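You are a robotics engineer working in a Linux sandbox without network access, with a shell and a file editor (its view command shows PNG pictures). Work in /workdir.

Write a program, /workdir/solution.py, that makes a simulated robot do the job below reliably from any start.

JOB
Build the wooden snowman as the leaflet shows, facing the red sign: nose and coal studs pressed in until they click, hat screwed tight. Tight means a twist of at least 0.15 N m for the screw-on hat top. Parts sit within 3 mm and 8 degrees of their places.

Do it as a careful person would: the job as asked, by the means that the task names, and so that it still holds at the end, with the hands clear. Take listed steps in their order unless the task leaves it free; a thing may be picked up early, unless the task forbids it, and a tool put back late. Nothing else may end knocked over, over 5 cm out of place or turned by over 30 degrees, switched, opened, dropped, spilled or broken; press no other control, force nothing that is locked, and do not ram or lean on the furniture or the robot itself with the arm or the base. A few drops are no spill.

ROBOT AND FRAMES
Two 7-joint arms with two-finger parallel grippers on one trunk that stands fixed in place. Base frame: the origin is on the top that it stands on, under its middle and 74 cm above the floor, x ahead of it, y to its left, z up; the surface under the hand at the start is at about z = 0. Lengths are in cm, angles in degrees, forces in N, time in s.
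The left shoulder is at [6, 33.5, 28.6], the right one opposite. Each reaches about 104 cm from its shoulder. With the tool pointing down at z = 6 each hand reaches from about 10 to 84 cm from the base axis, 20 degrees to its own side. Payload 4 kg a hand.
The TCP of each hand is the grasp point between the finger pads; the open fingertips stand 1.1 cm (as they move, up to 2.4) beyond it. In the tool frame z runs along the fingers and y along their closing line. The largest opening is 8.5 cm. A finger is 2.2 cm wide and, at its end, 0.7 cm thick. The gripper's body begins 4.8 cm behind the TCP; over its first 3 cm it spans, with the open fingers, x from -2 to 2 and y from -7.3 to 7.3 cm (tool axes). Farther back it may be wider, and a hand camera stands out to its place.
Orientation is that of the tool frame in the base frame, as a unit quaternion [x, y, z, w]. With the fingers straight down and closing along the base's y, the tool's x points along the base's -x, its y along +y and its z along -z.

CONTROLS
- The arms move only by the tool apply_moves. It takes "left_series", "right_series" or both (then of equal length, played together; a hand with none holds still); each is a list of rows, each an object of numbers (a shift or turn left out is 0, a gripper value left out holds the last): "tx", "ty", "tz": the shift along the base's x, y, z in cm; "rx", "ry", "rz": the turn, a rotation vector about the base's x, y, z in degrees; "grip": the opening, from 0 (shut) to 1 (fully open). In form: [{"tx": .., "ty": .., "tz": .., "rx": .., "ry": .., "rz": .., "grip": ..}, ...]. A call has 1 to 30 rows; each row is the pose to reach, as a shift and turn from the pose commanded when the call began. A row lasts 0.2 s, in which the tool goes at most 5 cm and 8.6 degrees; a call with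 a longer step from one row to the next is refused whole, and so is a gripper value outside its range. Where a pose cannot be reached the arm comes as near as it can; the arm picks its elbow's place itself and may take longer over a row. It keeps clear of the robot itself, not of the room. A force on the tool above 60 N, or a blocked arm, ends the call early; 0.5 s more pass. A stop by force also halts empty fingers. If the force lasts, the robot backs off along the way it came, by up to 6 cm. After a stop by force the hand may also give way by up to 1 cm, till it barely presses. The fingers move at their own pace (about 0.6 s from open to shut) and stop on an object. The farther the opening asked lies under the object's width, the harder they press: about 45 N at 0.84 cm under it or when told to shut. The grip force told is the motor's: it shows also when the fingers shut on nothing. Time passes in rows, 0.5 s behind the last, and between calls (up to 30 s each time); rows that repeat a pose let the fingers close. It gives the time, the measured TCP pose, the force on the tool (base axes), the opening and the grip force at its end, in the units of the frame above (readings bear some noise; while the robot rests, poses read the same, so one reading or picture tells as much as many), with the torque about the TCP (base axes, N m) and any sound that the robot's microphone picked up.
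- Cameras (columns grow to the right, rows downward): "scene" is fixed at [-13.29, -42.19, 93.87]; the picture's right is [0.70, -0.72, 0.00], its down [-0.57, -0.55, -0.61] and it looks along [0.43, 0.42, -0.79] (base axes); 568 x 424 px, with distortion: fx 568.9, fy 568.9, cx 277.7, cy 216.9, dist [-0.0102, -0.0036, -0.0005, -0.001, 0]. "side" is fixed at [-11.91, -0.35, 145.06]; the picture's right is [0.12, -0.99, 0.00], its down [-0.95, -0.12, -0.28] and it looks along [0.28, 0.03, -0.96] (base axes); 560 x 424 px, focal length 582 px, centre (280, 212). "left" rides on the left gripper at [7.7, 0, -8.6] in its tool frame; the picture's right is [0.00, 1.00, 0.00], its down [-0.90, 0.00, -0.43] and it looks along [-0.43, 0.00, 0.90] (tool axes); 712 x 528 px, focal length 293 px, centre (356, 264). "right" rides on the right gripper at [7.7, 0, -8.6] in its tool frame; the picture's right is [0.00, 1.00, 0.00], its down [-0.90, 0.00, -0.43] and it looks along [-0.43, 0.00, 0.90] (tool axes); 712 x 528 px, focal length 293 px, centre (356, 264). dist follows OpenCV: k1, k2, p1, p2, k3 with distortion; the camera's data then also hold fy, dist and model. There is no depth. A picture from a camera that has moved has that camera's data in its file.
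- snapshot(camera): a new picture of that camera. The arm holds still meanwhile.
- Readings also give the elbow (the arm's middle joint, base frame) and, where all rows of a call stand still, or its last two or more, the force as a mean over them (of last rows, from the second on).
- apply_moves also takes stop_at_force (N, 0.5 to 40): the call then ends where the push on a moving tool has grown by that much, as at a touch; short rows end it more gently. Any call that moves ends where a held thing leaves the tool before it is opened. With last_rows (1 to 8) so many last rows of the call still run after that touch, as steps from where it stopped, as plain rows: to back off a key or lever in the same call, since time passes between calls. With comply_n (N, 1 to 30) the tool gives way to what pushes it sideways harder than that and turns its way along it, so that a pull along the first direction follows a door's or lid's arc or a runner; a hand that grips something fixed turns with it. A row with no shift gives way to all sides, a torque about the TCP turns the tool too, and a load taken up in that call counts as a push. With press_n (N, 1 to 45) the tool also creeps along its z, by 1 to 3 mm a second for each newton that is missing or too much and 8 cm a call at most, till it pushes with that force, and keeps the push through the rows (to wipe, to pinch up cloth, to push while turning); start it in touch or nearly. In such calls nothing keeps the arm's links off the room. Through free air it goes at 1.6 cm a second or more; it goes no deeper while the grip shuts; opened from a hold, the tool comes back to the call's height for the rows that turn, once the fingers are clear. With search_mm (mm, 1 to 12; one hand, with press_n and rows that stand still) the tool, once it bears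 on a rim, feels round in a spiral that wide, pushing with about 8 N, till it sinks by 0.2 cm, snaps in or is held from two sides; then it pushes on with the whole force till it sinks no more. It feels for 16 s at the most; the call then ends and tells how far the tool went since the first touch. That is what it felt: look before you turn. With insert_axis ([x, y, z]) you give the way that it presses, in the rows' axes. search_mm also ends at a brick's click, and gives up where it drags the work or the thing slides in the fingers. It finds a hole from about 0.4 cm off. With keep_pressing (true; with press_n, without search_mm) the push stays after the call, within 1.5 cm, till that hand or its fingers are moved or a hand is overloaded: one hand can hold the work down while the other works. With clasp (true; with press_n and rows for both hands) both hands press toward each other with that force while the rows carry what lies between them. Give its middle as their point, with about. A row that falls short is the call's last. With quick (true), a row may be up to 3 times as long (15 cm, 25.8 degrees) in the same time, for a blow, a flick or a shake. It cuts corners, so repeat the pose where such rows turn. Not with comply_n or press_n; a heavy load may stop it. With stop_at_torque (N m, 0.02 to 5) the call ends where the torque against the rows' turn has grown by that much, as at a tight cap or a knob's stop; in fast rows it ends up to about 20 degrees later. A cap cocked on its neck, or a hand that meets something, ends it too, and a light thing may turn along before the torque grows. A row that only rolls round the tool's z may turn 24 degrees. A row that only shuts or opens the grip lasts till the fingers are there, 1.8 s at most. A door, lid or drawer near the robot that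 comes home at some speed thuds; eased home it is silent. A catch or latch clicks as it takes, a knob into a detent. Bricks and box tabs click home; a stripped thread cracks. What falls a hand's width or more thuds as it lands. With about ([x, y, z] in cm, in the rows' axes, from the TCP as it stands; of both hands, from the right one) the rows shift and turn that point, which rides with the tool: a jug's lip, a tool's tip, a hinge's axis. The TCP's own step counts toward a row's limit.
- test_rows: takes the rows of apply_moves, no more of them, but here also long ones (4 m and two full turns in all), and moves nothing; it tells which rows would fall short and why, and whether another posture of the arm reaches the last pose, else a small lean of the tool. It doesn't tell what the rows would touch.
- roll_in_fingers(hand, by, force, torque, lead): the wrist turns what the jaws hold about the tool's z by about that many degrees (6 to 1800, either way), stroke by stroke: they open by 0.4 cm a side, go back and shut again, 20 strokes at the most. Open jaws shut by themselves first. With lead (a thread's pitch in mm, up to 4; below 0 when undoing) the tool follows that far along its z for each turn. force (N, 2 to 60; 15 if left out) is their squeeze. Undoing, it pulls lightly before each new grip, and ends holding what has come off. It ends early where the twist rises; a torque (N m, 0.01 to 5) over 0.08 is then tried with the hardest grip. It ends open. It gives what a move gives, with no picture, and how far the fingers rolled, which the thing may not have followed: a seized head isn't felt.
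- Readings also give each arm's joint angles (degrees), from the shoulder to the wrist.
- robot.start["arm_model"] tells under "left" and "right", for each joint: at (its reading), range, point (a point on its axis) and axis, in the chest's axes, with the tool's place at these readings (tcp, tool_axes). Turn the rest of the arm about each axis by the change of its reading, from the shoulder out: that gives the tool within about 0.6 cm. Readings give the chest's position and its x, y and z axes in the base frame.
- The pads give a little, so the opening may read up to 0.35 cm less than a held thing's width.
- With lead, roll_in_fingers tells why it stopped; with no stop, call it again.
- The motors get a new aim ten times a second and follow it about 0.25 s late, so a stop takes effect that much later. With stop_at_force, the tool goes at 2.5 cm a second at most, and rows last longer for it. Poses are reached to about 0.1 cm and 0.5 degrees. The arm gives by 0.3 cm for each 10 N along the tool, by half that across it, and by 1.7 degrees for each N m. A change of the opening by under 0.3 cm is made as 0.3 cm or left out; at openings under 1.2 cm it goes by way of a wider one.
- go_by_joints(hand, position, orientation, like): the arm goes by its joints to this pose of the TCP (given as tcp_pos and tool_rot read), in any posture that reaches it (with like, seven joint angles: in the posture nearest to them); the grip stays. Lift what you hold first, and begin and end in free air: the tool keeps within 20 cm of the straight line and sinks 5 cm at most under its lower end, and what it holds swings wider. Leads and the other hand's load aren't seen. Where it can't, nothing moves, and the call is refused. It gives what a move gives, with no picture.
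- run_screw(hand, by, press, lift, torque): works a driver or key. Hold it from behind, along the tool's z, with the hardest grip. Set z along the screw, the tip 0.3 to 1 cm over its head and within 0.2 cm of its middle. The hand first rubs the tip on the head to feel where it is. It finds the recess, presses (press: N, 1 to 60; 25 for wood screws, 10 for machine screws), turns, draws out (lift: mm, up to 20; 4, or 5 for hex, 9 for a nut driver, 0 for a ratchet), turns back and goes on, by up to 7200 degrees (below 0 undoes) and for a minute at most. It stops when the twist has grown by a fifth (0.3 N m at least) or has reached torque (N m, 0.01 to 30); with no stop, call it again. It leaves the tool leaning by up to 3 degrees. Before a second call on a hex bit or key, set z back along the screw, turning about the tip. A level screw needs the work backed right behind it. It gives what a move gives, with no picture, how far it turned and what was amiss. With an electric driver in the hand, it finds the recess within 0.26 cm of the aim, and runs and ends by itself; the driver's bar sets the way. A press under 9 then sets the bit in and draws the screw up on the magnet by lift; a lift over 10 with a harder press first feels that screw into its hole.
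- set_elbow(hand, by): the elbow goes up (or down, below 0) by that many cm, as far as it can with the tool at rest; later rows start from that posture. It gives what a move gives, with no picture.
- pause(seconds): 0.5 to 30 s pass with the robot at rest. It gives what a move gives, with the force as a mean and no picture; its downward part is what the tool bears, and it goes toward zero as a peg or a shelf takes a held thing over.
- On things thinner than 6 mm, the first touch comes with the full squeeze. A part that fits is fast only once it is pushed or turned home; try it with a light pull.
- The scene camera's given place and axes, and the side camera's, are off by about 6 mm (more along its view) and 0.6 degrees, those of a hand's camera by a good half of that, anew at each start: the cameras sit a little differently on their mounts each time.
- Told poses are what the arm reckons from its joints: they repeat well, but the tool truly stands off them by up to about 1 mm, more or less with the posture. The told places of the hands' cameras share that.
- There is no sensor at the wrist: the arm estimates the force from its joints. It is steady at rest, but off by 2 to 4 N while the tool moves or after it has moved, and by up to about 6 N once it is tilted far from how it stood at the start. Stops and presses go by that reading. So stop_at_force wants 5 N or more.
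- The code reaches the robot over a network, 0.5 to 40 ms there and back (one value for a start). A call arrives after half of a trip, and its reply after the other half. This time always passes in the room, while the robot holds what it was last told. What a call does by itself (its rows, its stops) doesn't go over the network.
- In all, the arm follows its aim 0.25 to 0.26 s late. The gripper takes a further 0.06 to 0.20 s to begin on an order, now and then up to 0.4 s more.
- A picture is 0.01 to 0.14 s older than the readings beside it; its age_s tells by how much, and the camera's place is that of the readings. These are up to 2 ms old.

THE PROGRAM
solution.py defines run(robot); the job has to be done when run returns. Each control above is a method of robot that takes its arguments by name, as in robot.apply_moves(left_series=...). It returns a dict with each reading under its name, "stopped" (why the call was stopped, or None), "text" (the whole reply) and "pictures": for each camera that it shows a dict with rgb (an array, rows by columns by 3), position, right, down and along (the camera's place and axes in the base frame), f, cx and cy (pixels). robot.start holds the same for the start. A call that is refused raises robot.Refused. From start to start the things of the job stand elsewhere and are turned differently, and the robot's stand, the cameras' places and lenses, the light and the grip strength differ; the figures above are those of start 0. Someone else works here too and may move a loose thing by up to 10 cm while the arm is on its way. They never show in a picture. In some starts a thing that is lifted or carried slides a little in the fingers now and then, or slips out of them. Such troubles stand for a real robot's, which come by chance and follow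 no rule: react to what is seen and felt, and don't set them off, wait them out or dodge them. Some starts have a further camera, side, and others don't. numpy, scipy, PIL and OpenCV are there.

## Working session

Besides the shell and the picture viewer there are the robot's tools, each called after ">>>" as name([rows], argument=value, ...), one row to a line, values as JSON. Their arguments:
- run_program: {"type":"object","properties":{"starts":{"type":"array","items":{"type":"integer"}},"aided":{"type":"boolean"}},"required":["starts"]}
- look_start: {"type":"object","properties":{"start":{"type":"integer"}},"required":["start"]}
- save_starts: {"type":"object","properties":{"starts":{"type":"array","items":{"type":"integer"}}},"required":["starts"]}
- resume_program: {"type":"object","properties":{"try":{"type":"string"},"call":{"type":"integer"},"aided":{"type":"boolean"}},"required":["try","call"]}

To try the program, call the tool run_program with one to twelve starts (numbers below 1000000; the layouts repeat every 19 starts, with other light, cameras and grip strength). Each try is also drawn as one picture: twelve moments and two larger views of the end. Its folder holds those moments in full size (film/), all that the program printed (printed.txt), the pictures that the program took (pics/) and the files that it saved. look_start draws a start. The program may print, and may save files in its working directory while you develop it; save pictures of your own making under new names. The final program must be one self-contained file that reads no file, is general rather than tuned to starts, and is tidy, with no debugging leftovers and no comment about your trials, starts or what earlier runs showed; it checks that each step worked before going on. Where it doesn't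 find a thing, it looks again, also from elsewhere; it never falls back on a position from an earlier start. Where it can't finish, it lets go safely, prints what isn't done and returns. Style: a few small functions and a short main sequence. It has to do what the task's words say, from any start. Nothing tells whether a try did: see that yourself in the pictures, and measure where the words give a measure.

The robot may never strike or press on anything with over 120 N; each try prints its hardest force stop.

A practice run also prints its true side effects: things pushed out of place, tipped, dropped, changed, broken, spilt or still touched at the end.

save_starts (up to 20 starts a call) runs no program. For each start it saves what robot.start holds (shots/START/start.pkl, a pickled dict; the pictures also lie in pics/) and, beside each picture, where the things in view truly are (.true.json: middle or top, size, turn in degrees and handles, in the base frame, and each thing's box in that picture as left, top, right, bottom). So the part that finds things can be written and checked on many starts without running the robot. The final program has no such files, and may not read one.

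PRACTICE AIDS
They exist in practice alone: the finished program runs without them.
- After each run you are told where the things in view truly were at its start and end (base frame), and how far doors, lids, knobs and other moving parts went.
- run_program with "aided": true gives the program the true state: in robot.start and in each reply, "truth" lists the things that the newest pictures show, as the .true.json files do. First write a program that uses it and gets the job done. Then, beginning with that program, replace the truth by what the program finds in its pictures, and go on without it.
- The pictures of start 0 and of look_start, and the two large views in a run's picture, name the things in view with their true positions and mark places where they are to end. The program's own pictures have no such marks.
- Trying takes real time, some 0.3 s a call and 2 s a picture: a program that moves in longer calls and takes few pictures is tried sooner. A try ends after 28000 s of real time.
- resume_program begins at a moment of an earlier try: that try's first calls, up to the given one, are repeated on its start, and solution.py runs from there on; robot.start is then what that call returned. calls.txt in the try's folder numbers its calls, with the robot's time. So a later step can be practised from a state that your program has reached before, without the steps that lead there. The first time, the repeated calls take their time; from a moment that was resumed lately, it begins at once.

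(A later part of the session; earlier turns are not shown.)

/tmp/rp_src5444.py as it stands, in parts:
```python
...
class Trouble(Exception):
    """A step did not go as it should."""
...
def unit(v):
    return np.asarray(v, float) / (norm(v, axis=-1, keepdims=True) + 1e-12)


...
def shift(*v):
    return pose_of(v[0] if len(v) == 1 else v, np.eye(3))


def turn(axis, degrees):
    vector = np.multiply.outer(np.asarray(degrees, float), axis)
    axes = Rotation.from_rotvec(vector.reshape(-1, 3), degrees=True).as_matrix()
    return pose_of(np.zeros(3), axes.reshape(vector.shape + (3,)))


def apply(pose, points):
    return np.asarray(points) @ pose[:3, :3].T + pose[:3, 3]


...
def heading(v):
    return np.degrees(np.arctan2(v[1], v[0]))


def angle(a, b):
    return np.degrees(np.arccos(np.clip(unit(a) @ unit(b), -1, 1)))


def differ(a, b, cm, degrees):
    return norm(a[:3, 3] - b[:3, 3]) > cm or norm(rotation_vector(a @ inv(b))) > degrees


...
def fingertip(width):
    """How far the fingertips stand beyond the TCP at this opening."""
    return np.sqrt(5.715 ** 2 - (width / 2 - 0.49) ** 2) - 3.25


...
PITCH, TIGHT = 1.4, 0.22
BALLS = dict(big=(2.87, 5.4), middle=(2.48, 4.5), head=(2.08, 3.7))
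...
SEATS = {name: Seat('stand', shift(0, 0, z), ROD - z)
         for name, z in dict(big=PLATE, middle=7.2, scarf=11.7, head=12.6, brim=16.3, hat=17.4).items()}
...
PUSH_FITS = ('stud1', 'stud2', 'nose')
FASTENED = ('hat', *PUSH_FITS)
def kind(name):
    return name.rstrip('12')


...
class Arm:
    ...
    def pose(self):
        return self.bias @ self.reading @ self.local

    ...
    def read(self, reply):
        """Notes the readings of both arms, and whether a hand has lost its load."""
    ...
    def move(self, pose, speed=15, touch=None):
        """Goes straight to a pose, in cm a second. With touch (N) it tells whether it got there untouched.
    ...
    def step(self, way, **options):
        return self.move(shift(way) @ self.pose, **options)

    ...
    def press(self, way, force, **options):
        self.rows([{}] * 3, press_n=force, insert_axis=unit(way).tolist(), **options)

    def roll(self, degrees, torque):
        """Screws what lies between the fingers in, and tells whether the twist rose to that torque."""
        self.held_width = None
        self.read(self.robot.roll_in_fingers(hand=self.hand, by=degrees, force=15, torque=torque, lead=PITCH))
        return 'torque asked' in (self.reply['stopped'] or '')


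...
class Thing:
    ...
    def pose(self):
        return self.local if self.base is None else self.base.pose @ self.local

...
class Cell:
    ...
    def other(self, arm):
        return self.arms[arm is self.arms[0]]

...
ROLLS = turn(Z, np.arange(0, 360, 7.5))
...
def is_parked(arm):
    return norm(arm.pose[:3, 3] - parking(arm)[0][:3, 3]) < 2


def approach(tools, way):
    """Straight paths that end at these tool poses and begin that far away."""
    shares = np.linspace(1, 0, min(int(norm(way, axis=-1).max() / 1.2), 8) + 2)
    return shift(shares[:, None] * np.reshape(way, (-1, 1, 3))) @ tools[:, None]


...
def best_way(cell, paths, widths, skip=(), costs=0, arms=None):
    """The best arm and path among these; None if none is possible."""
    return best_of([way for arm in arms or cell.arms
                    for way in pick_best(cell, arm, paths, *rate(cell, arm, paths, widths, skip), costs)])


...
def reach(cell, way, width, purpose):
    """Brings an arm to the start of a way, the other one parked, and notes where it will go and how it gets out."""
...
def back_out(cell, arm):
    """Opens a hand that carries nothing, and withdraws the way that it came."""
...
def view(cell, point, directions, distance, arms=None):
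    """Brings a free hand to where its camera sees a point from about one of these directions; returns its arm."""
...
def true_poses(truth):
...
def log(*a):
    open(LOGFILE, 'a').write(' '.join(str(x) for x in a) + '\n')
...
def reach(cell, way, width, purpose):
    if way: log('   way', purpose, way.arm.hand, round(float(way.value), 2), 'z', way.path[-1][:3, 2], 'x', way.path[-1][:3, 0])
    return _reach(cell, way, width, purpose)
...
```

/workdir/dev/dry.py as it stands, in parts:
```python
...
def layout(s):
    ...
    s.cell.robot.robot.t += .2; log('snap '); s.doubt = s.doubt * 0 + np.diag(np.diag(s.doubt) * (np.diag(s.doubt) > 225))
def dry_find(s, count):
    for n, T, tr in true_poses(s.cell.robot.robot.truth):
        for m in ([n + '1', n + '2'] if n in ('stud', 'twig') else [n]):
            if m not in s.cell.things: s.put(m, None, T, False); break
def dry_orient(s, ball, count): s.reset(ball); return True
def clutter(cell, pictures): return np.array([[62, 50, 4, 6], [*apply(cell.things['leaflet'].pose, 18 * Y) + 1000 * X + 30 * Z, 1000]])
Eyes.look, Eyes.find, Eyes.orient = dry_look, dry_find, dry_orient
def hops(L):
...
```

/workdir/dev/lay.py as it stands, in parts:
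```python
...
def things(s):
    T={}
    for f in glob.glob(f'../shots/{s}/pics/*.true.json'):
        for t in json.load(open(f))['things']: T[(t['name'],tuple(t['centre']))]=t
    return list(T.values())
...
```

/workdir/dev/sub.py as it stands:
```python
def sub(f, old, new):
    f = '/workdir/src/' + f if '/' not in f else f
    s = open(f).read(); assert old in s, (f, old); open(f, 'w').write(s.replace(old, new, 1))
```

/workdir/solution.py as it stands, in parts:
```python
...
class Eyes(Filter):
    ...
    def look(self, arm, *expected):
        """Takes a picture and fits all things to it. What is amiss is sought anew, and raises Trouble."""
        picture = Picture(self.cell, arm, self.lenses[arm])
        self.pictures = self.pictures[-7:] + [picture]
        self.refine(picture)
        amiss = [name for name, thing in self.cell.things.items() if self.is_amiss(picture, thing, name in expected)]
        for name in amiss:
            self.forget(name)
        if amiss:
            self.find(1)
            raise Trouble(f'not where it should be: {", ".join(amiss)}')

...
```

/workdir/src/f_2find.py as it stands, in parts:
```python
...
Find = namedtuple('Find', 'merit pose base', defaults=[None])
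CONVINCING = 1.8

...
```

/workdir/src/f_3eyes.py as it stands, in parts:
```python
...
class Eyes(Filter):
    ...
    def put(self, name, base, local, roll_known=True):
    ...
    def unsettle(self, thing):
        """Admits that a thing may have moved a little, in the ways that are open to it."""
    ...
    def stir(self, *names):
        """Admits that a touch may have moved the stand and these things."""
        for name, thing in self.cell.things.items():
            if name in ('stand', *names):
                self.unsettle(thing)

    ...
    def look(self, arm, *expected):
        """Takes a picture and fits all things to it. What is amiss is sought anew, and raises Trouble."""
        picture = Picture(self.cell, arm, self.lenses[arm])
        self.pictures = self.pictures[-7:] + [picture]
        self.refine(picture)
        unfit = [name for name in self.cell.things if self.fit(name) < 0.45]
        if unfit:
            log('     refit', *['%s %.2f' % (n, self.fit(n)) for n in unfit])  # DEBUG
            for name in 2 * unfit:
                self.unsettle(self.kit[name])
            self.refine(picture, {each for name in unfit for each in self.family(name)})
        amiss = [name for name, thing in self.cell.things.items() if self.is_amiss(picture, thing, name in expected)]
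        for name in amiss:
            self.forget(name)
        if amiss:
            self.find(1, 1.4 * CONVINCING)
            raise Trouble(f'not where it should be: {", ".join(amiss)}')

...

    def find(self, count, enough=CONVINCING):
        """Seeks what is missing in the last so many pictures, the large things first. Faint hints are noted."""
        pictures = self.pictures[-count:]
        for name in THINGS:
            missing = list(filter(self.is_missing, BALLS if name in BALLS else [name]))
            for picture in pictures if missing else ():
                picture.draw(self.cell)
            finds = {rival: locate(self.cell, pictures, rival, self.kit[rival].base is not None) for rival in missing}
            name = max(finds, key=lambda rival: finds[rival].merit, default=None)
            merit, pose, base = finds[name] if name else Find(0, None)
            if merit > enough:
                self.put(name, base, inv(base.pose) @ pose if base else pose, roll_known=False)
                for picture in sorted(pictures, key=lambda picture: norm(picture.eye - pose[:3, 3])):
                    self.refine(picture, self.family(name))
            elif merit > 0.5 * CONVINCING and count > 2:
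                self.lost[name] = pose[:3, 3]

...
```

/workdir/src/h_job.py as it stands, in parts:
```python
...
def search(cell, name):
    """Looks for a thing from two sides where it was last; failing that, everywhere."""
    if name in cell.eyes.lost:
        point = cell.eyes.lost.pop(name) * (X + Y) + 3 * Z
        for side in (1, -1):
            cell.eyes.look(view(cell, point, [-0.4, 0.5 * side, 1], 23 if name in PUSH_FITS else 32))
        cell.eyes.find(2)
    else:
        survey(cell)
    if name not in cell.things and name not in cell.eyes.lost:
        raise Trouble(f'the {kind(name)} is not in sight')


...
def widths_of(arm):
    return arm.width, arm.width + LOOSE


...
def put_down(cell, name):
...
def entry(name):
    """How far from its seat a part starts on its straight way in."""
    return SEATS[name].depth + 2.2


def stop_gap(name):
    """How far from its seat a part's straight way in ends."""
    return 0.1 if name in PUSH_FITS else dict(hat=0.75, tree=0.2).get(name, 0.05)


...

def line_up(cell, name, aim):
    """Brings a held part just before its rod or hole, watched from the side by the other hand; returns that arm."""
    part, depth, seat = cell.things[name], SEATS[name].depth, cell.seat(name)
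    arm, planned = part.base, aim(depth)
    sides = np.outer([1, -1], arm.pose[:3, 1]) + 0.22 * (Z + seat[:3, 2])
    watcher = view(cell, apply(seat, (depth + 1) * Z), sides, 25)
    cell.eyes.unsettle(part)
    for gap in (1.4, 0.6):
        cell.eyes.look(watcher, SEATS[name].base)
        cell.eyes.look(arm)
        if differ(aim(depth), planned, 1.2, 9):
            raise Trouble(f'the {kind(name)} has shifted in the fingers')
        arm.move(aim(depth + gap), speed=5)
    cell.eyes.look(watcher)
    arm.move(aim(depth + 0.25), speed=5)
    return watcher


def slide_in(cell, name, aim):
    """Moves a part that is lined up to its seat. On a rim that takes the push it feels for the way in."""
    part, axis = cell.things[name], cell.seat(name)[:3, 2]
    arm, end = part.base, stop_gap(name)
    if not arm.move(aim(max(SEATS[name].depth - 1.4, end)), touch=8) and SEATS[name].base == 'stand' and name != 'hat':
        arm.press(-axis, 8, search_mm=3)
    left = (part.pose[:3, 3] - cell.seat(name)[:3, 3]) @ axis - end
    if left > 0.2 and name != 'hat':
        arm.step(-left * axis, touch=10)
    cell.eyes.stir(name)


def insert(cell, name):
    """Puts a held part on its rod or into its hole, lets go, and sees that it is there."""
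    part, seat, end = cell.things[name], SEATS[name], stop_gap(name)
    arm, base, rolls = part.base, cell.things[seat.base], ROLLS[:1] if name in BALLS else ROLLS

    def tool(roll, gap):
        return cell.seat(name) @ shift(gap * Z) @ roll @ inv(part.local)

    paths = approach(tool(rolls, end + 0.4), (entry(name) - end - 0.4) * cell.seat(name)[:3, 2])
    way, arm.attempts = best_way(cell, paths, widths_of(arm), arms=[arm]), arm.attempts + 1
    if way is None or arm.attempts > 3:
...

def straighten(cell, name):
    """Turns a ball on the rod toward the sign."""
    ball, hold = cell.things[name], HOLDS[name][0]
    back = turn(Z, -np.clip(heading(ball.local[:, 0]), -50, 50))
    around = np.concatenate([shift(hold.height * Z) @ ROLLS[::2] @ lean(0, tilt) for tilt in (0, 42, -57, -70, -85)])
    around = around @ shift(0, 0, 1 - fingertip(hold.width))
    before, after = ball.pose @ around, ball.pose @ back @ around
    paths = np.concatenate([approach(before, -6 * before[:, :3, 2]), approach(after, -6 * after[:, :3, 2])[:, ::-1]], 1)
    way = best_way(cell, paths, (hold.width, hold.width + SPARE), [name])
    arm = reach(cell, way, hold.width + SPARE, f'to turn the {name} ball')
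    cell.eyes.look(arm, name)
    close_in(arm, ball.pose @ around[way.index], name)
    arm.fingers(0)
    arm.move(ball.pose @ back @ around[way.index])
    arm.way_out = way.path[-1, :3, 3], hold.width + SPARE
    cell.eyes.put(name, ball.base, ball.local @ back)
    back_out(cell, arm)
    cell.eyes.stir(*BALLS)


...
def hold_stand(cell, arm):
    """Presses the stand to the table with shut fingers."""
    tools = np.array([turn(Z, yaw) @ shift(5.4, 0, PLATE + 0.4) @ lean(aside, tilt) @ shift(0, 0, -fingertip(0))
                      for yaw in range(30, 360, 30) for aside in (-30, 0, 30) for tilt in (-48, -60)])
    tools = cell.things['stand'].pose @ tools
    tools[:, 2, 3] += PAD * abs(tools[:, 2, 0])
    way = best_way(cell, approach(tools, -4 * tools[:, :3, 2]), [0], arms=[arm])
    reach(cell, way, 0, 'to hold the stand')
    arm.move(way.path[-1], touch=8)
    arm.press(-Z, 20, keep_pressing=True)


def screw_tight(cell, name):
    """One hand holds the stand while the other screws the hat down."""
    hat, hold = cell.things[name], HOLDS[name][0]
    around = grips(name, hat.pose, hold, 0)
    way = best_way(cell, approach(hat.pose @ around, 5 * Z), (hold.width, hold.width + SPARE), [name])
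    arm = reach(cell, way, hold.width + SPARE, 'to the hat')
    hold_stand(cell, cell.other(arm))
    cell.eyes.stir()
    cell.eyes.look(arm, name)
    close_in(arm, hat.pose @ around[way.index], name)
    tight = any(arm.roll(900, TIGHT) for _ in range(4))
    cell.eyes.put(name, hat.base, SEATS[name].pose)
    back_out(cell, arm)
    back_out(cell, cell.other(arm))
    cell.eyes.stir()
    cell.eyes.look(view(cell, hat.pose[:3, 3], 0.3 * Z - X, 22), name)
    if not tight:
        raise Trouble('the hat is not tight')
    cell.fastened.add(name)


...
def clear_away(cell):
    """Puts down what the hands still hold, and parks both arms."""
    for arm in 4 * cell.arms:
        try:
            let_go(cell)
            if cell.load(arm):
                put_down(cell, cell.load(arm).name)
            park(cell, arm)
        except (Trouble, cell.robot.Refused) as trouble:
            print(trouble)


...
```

```bash
cd /workdir; python - <<'E'
import sys; sys.path.insert(0,'dev')
from sub import sub
sub('f_3eyes.py',"            self.find(1, 1.4 * CONVINCING)","            self.find(1)")
sub('f_3eyes.py','''    def find(self, count, enough=CONVINCING):
        """Seeks what is missing in the last so many pictures, the large things first. Faint hints are noted."""''','''    def find(self, count, enough=CONVINCING):
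        """Seeks what is missing in the last so many pictures, the large things first. Mere hints are noted."""''')
sub('f_3eyes.py',"elif merit > 0.5 * CONVINCING and count > 2:","elif merit > 0.4 * enough and count > 2:")
sub('f_2find.py',"CONVINCING = 1.8","CONVINCING = 2.5")
sub('h_job.py',"        cell.eyes.find(2)\n","        cell.eyes.find(2, 0.7 * CONVINCING)\n")
s=open('src/h_job.py').read()
a=s.index("def line_up("); b=s.index("def straighten(")
s=s[:a]+'''def line_up(cell, name, aim):
    """Brings a held part just before its rod or hole, watched from the side by the other hand.

    That hand then holds the stand if the part is to be pushed in sideways.
    """
    part, depth, seat = cell.things[name], SEATS[name].depth, cell.seat(name)
    arm, planned = part.base, aim(depth)
    sides = np.outer([1, -1], arm.pose[:3, 1]) + 0.22 * (Z + seat[:3, 2])
    helper = view(cell, apply(seat, (depth + 1) * Z), sides, 25)
    cell.eyes.unsettle(part)
    for gap in (1.4, 0.7, 0.25):
        if gap < 0.5 and SEATS[name].base in BALLS:
            hold_stand(cell, helper)
        cell.eyes.look(helper, SEATS[name].base)
        cell.eyes.look(arm)
        if differ(aim(depth), planned, 1.2, 9):
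            raise Trouble(f'the {kind(name)} has shifted in the fingers')
        arm.move(aim(depth + gap), speed=5)


def slide_in(cell, name, aim):
    """Moves a part that is lined up to its seat. On a rim that takes the push it feels for the way in."""
    part, axis = cell.things[name], cell.seat(name)[:3, 2]
    arm, end = part.base, stop_gap(name)
    free = arm.move(aim(max(SEATS[name].depth - 1.4, end)), touch=8)
    if not free and name != 'hat':
        arm.press(-axis, 9, search_mm=3.5)
    elif name in PUSH_FITS:
        arm.press(-axis, 9)
    left = (part.pose[:3, 3] - cell.seat(name)[:3, 3]) @ axis - end
    if left > 0.2 and name != 'hat':
        arm.step(-left * axis, touch=10)
    cell.eyes.stir(name)


def insert(cell, name):
    """Puts a held part on its rod or into its hole, lets go, and sees that it is there."""
    part, seat, end = cell.things[name], SEATS[name], stop_gap(name)
    arm, helper, rolls = part.base, cell.other(part.base), ROLLS[:1] if name in BALLS else ROLLS

    def tool(roll, gap):
        return cell.seat(name) @ shift(gap * Z) @ roll @ inv(part.local)

    paths = approach(tool(rolls, end + 0.4), (entry(name) - end - 0.4) * cell.seat(name)[:3, 2])
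    way, arm.attempts = best_way(cell, paths, widths_of(arm), arms=[arm]), arm.attempts + 1
    if way is None or arm.attempts > 3:
        return put_down(cell, name)
    reach(cell, way, widths_of(arm)[1], f'to the place of the {kind(name)}')
    line_up(cell, name, partial(tool, rolls[way.index]))
    slide_in(cell, name, partial(tool, rolls[way.index]))
    cell.eyes.look(helper)
    offset = inv(cell.seat(name)) @ part.pose
    log('   offset', offset[:3, 3], '%.1f' % angle(offset[:3, 2], Z))  # DEBUG
    if norm(offset[:3, 3]) > end + 0.45:
        raise Trouble(f'the {kind(name)} did not go in')
    if name == 'hat':
        hold_stand(cell, helper)
        arm.roll(360, TIGHT)
    rest = shift(np.clip(offset[2, 3], 0, 1) * (name in FASTENED) * Z) @ turn(Z, heading(offset[:, 0]))
    cell.eyes.put(name, cell.things[seat.base], seat.pose @ rest, roll_known=False)
    back_out(cell, arm)
    back_out(cell, helper)
    cell.eyes.stir(*BALLS if name == 'brim' else ())
    if name != 'hat':
        cell.eyes.look(helper if seat.base == 'stand' else arm, name)


'''+s[b:]
open('src/h_job.py','w').write(s)
sub('h_job.py',"    arm.press(-Z, 20, keep_pressing=True)\n","    arm.press(-Z, 30, keep_pressing=True)\n    cell.eyes.stir()\n")
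sub('h_job.py',"    hold_stand(cell, cell.other(arm))\n    cell.eyes.stir()\n","    hold_stand(cell, cell.other(arm))\n")
sub('h_job.py','''    """Puts down what the hands still hold, and parks both arms."""''','''    """Puts down what the hands still hold, and parks both arms."""''')
sub('/workdir/dev/dry.py',"def dry_find(s, count):","def dry_find(s, count, enough=0):")
sub('/workdir/dev/dry.py',"            if m not in s.cell.things: s.put(m, None, T, False); break","""            if m not in s.cell.things:
                if m in s.lost:
                    a = [a for a in s.cell.arms if not is_parked(a)][0]; T = shift((NUDGED[0] - s.lost[m]) * [1, 1, 0]) @ s.kit[m].local
                s.put(m, None, T, False); break""")
sub('/workdir/dev/dry.py',"def dry_orient(","""NUDGED = [0]
_nudge = nudge
def nudge(cell, name):
    _nudge(cell, name); a = [a for a in cell.arms if a.way_out][0]; p = apply(a.pose, fingertip(0) * Z); NUDGED[0] = p + 1.6 * unit((p - cell.eyes.lost[name]) * [1, 1, 0])
def dry_orient(""")
E
(time bash dev/dryall.sh) 2>&1 | cut -c1-220
```

```text
      1 == layout 0
      1 the snowman is built
      1    sim 1385 cpu 43 aside {'big': 1, 'hat': 1, 'nose': 5, 'stand': 1} unreach 0 trees 6 pics 155 high ['hat29', 'tree39']
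      1 == layout 1
      4 nose: the nose could not be gripped as it lay
      1 not done: nose, broom, tree, twig1, twig2
      1    sim 897 cpu 33 aside {'stand': 1, 'nose': 4} unreach 0 trees 3 pics 101 high []
      1 == layout 2
      1 the snowman is built
      1    sim 1102 cpu 37 aside {'stand': 1, 'nose': 1} unreach 0 trees 3 pics 143 high ['tree33']
      1 == layout 3
      1 the snowman is built
      1    sim 1061 cpu 31 aside {'head': 1, 'stand': 1} unreach 0 trees 2 pics 143 high []
      1 == layout 4
      1 the snowman is built
      1    sim 1070 cpu 32 aside {'stud1': 1, 'stand': 1} unreach 0 trees 3 pics 143 high ['head29', 'tree42']
      1 == layout 5
      1 the snowman is built
      1    sim 1133 cpu 37 aside {'tree': 1, 'stand': 1, 'stud1': 1} unreach 0 trees 2 pics 145 high ['stud236', 'twig233']
      1 == layout 6
      1 the snowman is built
      1    sim 1202 cpu 36 aside {'tree': 1, 'stud1': 1, 'stud2': 1, 'stand': 1} unreach 0 trees 0 pics 147 high []
      1 == layout 7
      1 the snowman is built
      1    sim 1134 cpu 39 aside {'scarf': 1, 'tree': 1, 'stand': 1} unreach 0 trees 2 pics 145 high ['head29']
      1 == layout 8
      1 the snowman is built
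      1    sim 1156 cpu 51 aside {'head': 1, 'stand': 1, 'stud1': 1, 'stud2': 1} unreach 0 trees 2 pics 147 high ['nose45', 'broom37']
      1 == layout 9
      1 the snowman is built
      1    sim 994 cpu 37 aside {'stand': 1} unreach 0 trees 2 pics 141 high ['tree40']
      1 == layout 10
      3 stud1: there is no way to hold the stand
      1 the snowman is built
      1    sim 1154 cpu 41 aside {'stand': 1} unreach 0 trees 4 pics 155 high ['tree30']
      1 == layout 11
      1 the snowman is built
      1    sim 1120 cpu 37 aside {'brim': 1, 'stand': 1} unreach 0 trees 3 pics 143 high ['head29', 'nose47', 'tree35']
      1 == layout 12
      3 stud1: there is no way to hold the stand
      1 the snowman is built
      1    sim 1135 cpu 39 aside {'big': 1, 'stand': 1} unreach 0 trees 4 pics 157 high ['brim29']
      1 == layout 13
      3 stud1: there is no way to hold the stand
      1 the snowman is built
      1    sim 1180 cpu 30 aside {'big': 1, 'stand': 1} unreach 0 trees 2 pics 157 high ['hat30', 'tree38']
      1 == layout 14
      4 stud1: the stud could not be gripped as it lay
      1 not done: stud1, stud2, nose, broom, tree, twig1, twig2
      1    sim 717 cpu 37 aside {'big': 1, 'head': 1, 'stand': 1, 'stud1': 4} unreach 0 trees 1 pics 83 high []
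      1 == layout 15
      1 the snowman is built
      1    sim 1017 cpu 33 aside {'stand': 1} unreach 0 trees 2 pics 141 high ['stud256']
      1 == layout 16
      4 stud1: the stud could not be gripped as it lay
      1 not done: stud1, stud2, nose, broom, tree, twig1, twig2
      1    sim 657 cpu 37 aside {'stand': 1, 'stud1': 4} unreach 0 trees 0 pics 79 high ['brim29']
      1 == layout 17
      1 the snowman is built
      1    sim 1149 cpu 35 aside {'tree': 1, 'stand': 1} unreach 0 trees 1 pics 143 high ['stand30', 'head29']
      1 == layout 18
      1 stud2: the stud could not be gripped as it lay
      1 the snowman is built
      1    sim 1091 cpu 47 aside {'stand': 1, 'stud2': 1} unreach 0 trees 3 pics 144 high ['brim29', 'hat30']

real	6m15.190s
user	11m43.445s
sys	0m4.007s
```

```bash
cd /workdir; for l in 1 14 16; do echo == $l; awk '/>> fetch (nose|stud1)/{n++} n>=1' /tmp/dry_$l.txt | grep -v 'snap\|go_by' | grep -A14 -m2 '>> nudge' | cut -c1-150 | grep 'apply\|way to get'; done; grep -A60 '>> fetch nose' /tmp/dry_0.txt | grep 'plan\|>>' | cut -c1-150 | head -40; cd dev; python - <<'E'
from dry import *
for l in (0,1,14,16):
    print(l, [(n, T[:3,3].round(1).tolist(), T[:2,2].round(2).tolist()) for n,T,tr in true_poses(layout(l)) if n in('stud','nose','leaflet','board','tree')])
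E
```

```text
== 1
   way to get at the nose left 1.44 z [-0.71  0.   -0.71] x [-0.71  0.    0.71]
[437] 750s apply l [31.38 19.91 10.42] F [0 0 0] w 0.0 [-35  67   0 128 122 -74  12]    
[444] 760s apply l [ 7.9  -4.39  2.73] F [0 0 0] w 0.0 [ 58  53   0 107 135 -58 -20] {'stop_at_force': 8}   
[445] 763s apply l [  7.9  -10.68   2.73] F [0 0 0] w 0.0 [ 61  56   0  96 136 -63 -28] {'stop_at_force': 8}   
[446] 765s apply l [ 10.73 -10.68   5.56] F [0 0 0] w 0.0 [ 59  53   0  93 139 -67 -31]    
   way to get at the nose right 1.52 z [-0.71  0.   -0.71] x [ 0.71 -0.   -0.71]
[468] 800s apply r [ 7.9  -4.39  2.73] F [0 0 0] w 0.0 [ 50  50   0 121 -44  51  -9] {'stop_at_force': 8}   
[469] 803s apply r [  7.9  -10.68   2.73] F [0 0 0] w 0.0 [ 48  50   7 129 -46  49   4] {'stop_at_force': 8}   
[470] 805s apply r [ 10.73 -10.68   5.56] F [0 0 0] w 0.0 [ 45  45   7 126 -39  55  -3]    
== 14
   way to get at the stud left 1.52 z [-0.35 -0.61 -0.71] x [-0.35 -0.61  0.71]
[350] 635s apply l [26.22 13.   29.45] F [0 0 0] w 0.0 [ 95  -7   0 134  50  68  59]    
[355] 644s apply l [  9.54 -16.78   2.76] F [0 0 0] w 0.0 [ 65  49   0 127  59 -43  -5] {'stop_at_force': 8}   
[356] 647s apply l [ 15.34 -20.13   2.76] F [0 0 0] w 0.0 [ 59  51   0 116  74 -40 -18] {'stop_at_force': 8}   
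[357] 648s apply l [ 16.76 -17.68   5.58] F [0 0 0] w 0.0 [ 56  46   0 119  80 -40 -21]    
   way to get at the stud left 1.6 z [-0.5   0.   -0.87] x [ 0.87 -0.   -0.5 ]
[366] 665s apply l [  9.9  -18.27   2.92] F [0 0 0] w 0.0 [ 69  54   0  85 -34  58 -47] {'stop_at_force': 8}   
[367] 668s apply l [ 15.7  -21.62   2.92] F [0 0 0] w 0.0 [ 65  59   0  71 -30  66 -49] {'stop_at_force': 8}   
[368] 669s apply l [ 17.7  -21.62   6.38] F [0 0 0] w 0.0 [ 64  57   0  68 -28  71 -50]    
== 16
   way to get at the stud left 1.38 z [ 0.  0. -1.] x [-0.5  -0.87 -0.  ]
[313] 576s apply l [26.22 10.   29.45] F [0 0 0] w 0.0 [ 94  -2   0 130  50  67  59]    
[316] 582s apply l [ 25.   -13.37   2.69] F [0 0 0] w 0.0 [68 46  0 95  0 39 52] {'stop_at_force': 8}   
[317] 585s apply l [ 19.41 -10.15   2.69] F [0 0 0] w 0.0 [ 73  42   0 105   0  33  47] {'stop_at_force': 8}   
[318] 586s apply l [ 19.41 -10.15   6.69] F [0 0 0] w 0.0 [ 73  37   0 104   0  39  47]    
   way to get at the stud left 1.39 z [-0.35  0.35 -0.87] x [ 0.61 -0.61 -0.5 ]
[325] 599s apply l [ 25.86 -14.24   2.92] F [0 0 0] w 0.0 [ 62  67   0  53  -8  89 -15] {'stop_at_force': 8}   
[326] 602s apply l [ 20.28 -11.02   2.92] F [0 0 0] w 0.0 [ 65  60   0  70 -10  79 -16] {'stop_at_force': 8}   
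[327] 603s apply l [ 21.69 -12.43   6.38] F [0 0 0] w 0.0 [ 65  59   0  64 -10  86 -16]    
>> fetch nose
   plan nose [31.77 13.   14.45] None 0.0s
>> set_aside nose
   plan nose [ 29.62 -34.39   1.11] ('right', 0.81, 'h', 1.5, 'tilt 130', 'cam', 'high') 0.2s
>> take nose
>> put_down nose
>> fetch nose
   plan nose [31.77 13.   14.45] None 0.0s
>> set_aside nose
   plan nose [ 23.28 -37.5    1.11] ('left', 0.62, 'h', 1.5, 'tilt 80', 'cam', 'high') 0.2s
>> take nose
>> put_down nose
>> fetch nose
   plan nose [31.77 13.   14.45] None 0.0s
>> set_aside nose
   plan nose [ 24.24 -32.55   1.11] None 0.2s
   plan nose [ 23.02 -23.04   1.11] ('left', 0.48, 'h', 1.5, 'tilt 80', 'cam', 'high') 0.2s
>> take nose
>> put_down nose
>> fetch nose
   plan nose [31.77 13.   14.45] None 0.0s
>> set_aside nose
   plan nose [ 26.14 -34.68   1.11] ('right', 0.69, 'h', 1.5, 'tilt 80', 'cam', 'high') 0.1s
>> take nose
>> put_down nose
>> fetch nose
   plan nose [31.77 13.   14.45] ('left', 0.33, 'h', 2.35, 'tilt 104', 'cam', 'high') 0.1s
>> take nose
>> insert nose
>> hold_stand
0 [('tree', [30.2, -2.5, 0.0], [0.0, 0.0]), ('nose', [39.3, 15.6, 1.0], [0.07, 0.97]), ('stud', [36.5, -2.9, 0.7], [0.05, -1.0]), ('stud', [45.7, -33.2, 0.7], [0.07, 1.0]), ('board', [37.9, -18.0, 0.0], [0.0, 0.0]), ('leaflet', [47.9, 5.8, 0.0], [0.0, 0.0])]
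1 [('tree', [8.8, 5.3, 0.0], [0.0, 0.0]), ('nose', [4.8, -7.0, 1.0], [0.94, 0.23]), ('stud', [37.9, 24.0, 0.7], [0.87, 0.5]), ('stud', [14.0, -2.2, 0.7], [0.77, -0.64]), ('leaflet', [44.8, 6.7, 0.0], [0.0, 0.0]), ('board', [33.0, -16.3, 0.0], [0.0, 0.0])]
14 [('tree', [46.3, -34.5, 0.0], [0.0, 0.0]), ('nose', [12.5, -7.8, 1.0], [-0.78, 0.57]), ('stud', [10.4, -18.5, 0.7], [0.45, -0.89]), ('stud', [22.4, -11.9, 0.7], [-0.88, 0.47]), ('leaflet', [45.0, 11.1, 0.0], [0.0, 0.0]), ('board', [33.2, -24.4, 0.0], [0.0, 0.0])]
16 [('tree', [53.1, -24.2, 0.0], [0.0, 0.0]), ('nose', [20.3, -16.0, 1.0], [-0.8, -0.54]), ('stud', [23.0, -13.4, 0.7], [-0.09, 1.0]), ('stud', [26.9, -10.3, 0.7], [-0.92, -0.39]), ('leaflet', [46.9, 3.7, 0.0], [0.0, 0.0]), ('board', [35.9, -17.3, 0.0], [0.0, 0.0])]
```

```bash
cd /workdir; for l in 0 2 3 4 5 6 7 8 9 10 11 12 13 15 17 18; do echo -n "$l: "; grep 'way to the place of the \(stud\|nose\|twig\)\|way to hold' /tmp/dry_$l.txt | tail -n +3 | sed 's/way to the place of the //; s/way to hold the stand/H/; s/ x \[.*//; s/left/L/; s/right/R/; s/ z \[ */[/; s/  */ /g' | tr -d '\n' | cut -c1-330; echo; done
```

```text
0:  stud L 0.64[0. 0.71 -0.71] H R 0.06[-0.37 0.64 -0.67] stud R 0.67[0. 0.99 -0.13] H L 0.8[-0.37 -0.64 -0.67] nose L 0.63[-0.24 -0.96 -0.13] H R 0.84[-0.37 0.64 -0.67] twig R 0.96[0. 0.82 -0.57] H L 0.77[-0.43 -0.75 -0.5 ] twig L 0.98[0. -0.82 -0.57] H R 0.84[-0.37 0.64 -0.67]

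2:  stud L 0.64[0. 0.71 -0.71] H R 0.3[-0.43 0.75 -0.5 ] stud L 0.66[0. 0.87 -0.5 ] H R 0.15[-0.43 0.75 -0.5 ] nose L 0.64[-0.24 -0.97 -0. ] H R 0.83[-0.37 0.64 -0.67] twig R 0.84[0. 0.82 -0.57] H L 0.79[-0.43 -0.75 -0.5 ] twig L 0.96[-0.32 -0.69 -0.65] H R 0.84[-0.37 0.64 -0.67]

3:  stud R 0.68[0. 0.71 -0.71] H L 0.85[-0.37 -0.64 -0.67] stud L 0.71[0. 0.92 -0.38] H R 0.04[-0.37 0.64 -0.67] nose L 0.65[-0.24 -0.97 -0. ] H R 0.82[-0.37 0.64 -0.67] twig R 0.93[0. 0.82 -0.57] H L 0.77[-0.37 -0.64 -0.67] twig L 0.94[-0. -0.82 -0.57] H R 0.83[-0.37 0.64 -0.67]

4:  stud L 0.63[-0. 0.61 -0.79] H R 0.33[-0.43 0.75 -0.5 ] stud L 0.66[0. 0.92 -0.38] H R 0.04[-0.37 0.64 -0.67] nose L 0.64[-0.24 -0.97 -0. ] H R 0.83[-0.37 0.64 -0.67] twig R 0.99[-0.17 0.6 -0.78] H L 0.75[-0.43 -0.75 -0.5 ] twig L 0.96[-0.09 -0.58 -0.81] H R 0.81[-0.37 0.64 -0.67]

5:  stud L 0.62[0. 0.71 -0.71] H R 0.08[-0.37 0.64 -0.67] stud L 0.6[-0. 0.87 -0.5 ] H R -0.08[-0.37 0.64 -0.67] nose L 0.65[-0.24 -0.97 -0. ] H R 0.84[-0.37 0.64 -0.67] twig R 0.84[-0. 0.82 -0.57] H L 0.68[-0.37 -0.64 -0.67] twig L 0.96[-0.17 -0.6 -0.78] H R 0.79[-0.37 0.64 -0.67]

6:  stud L 0.68[0. 0.61 -0.79] H R 0.22[-0.37 0.64 -0.67] stud L 0.86[0. -0.99 -0.13] H R 0.81[-0.37 0.64 -0.67] nose R 0.57[-0.24 0.94 -0.25] H L 0.85[-0.37 -0.64 -0.67] twig R 0.99[0. 0.82 -0.57] H L 0.79[-0.37 -0.64 -0.67] twig L 0.98[0. -0.82 -0.57] H R 0.85[-0.37 0.64 -0.67]

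7:  stud L 0.66[0. 0.61 -0.79] H R 0.22[-0.37 0.64 -0.67] stud R 0.76[0. 0.99 -0.13] H L 0.8[-0.37 -0.64 -0.67] nose R 0.64[-0.24 0.97 0. ] H L 0.82[-0.43 -0.75 -0.5 ] twig R 1.01[0. 0.82 -0.57] H L 0.82[-0.43 -0.75 -0.5 ] twig L 0.96[-0. -0.82 -0.57] H R 0.83[-0.37 0.64 -0.67]

8:  stud L 0.69[0. 0.71 -0.71] H R 0.08[-0.37 0.64 -0.67] stud L 0.87[0. -0.99 -0.13] H R 0.87[-0.37 0.64 -0.67] nose L 0.68[-0.24 -0.97 -0. ] H R 0.82[-0.37 0.64 -0.67] twig R 0.99[0. 0.82 -0.57] H L 0.73[-0.37 -0.64 -0.67] twig L 0.97[0. -0.82 -0.57] H R 0.82[-0.37 0.64 -0.67]

9:  stud R 0.72[0. 0.71 -0.71] H L 0.83[-0.37 -0.64 -0.67] stud R 0.7[0. 0.99 -0.13] H L 0.82[-0.37 -0.64 -0.67] nose R 0.64[-0.24 0.97 0. ] H L 0.81[-0.37 -0.64 -0.67] twig R 0.98[0. 0.82 -0.57] H L 0.78[-0.37 -0.64 -0.67] twig L 0.97[-0. -0.82 -0.57] H R 0.86[-0.37 0.64 -0.67]

10:  stud L 0.63[-0. 0.79 -0.61]!! hold_stand there is no H stud L 0.66[-0. 0.79 -0.61]!! hold_stand there is no H stud L 0.72[-0. 0.87 -0.5 ]!! hold_stand there is no H stud L 0.64[0. 0.71 -0.71] H R 0.31[-0.43 0.75 -0.5 ] stud R 0.52[0. 0.99 -0.13] H L 0.82[-0.43 -0.75 -0.5 ] nose L 0.64[-0.24 -0.97 -0. ] H R 0.85[-0.37 0.64 -0.67

11:  stud L 0.67[0. 0.79 -0.61] H R 0.05[-0.43 0.75 -0.5 ] stud R 0.85[0. 0.99 -0.13] H L 0.8[-0.37 -0.64 -0.67] nose L 0.62[-0.24 -0.97 -0. ] H R 0.83[-0.37 0.64 -0.67] twig R 1.0[0. 0.82 -0.57] H L 0.83[-0.37 -0.64 -0.67] twig L 0.97[-0. -0.82 -0.57] H R 0.82[-0.37 0.64 -0.67]

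12:  stud L 0.64[-0. 0.71 -0.71]!! hold_stand there is no H stud L 0.65[-0. 0.79 -0.61]!! hold_stand there is no H stud L 0.73[-0. 0.79 -0.61]!! hold_stand there is no H stud L 0.68[-0. 0.61 -0.79] H R 0.39[-0.37 0.64 -0.67] stud L 0.61[0. -1. -0.] H R 0.84[-0.37 0.64 -0.67] nose L 0.63[-0.24 -0.97 -0. ] H R 0.83[-0.37 0.64 -0.67] t

13:  stud L 0.62[-0. 0.61 -0.79]!! hold_stand there is no H stud L 0.69[-0. 0.79 -0.61]!! hold_stand there is no H stud L 0.76[-0. 0.61 -0.79]!! hold_stand there is no H stud R 0.74[0. 0.71 -0.71] H L 0.88[-0.37 -0.64 -0.67] stud R 0.87[0. 0.99 -0.13] H L 0.82[-0.37 -0.64 -0.67] nose R 0.58[-0.24 0.96 -0.13] H L 0.81[-0. -0.74 -0.67

15:  stud L 0.64[0. 0.71 -0.71] H R 0.11[-0.43 0.75 -0.5 ] stud L 0.59[0. -1. -0.] H R 0.81[-0.37 0.64 -0.67] nose R 0.65[-0.24 0.97 0. ] H L 0.83[-0.37 -0.64 -0.67] twig R 0.99[-0.13 0.59 -0.8 ] H L 0.79[-0.43 -0.75 -0.5 ] twig L 0.96[-0.09 -0.58 -0.81] H R 0.81[-0.37 0.64 -0.67]

17:  stud L 0.63[0. 0.71 -0.71] H R 0.26[-0.43 0.75 -0.5 ] stud L 0.67[-0. 0.99 -0.13] H R -0.05[-0.43 0.75 -0.5 ] nose L 0.65[-0.24 -0.97 -0. ] H R 0.84[-0.37 0.64 -0.67] twig R 0.98[-0.21 0.61 -0.76] H L 0.78[-0.43 -0.75 -0.5 ] twig L 0.95[-0.34 -0.8 -0.5 ] H R 0.85[-0.37 0.64 -0.67]

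18:  stud L 0.64[0. 0.79 -0.61] H R 0.08[-0.43 0.75 -0.5 ] stud R 0.77[0. 0.99 -0.13] H L 0.88[-0.37 -0.64 -0.67] nose L 0.61[-0.24 -0.96 -0.13] H R 0.82[-0.37 0.64 -0.67] twig R 0.98[0. 0.82 -0.57] H L 0.77[-0.37 -0.64 -0.67] twig L 0.97[0. -0.82 -0.57] H R 0.82[-0.37 0.64 -0.67]
```

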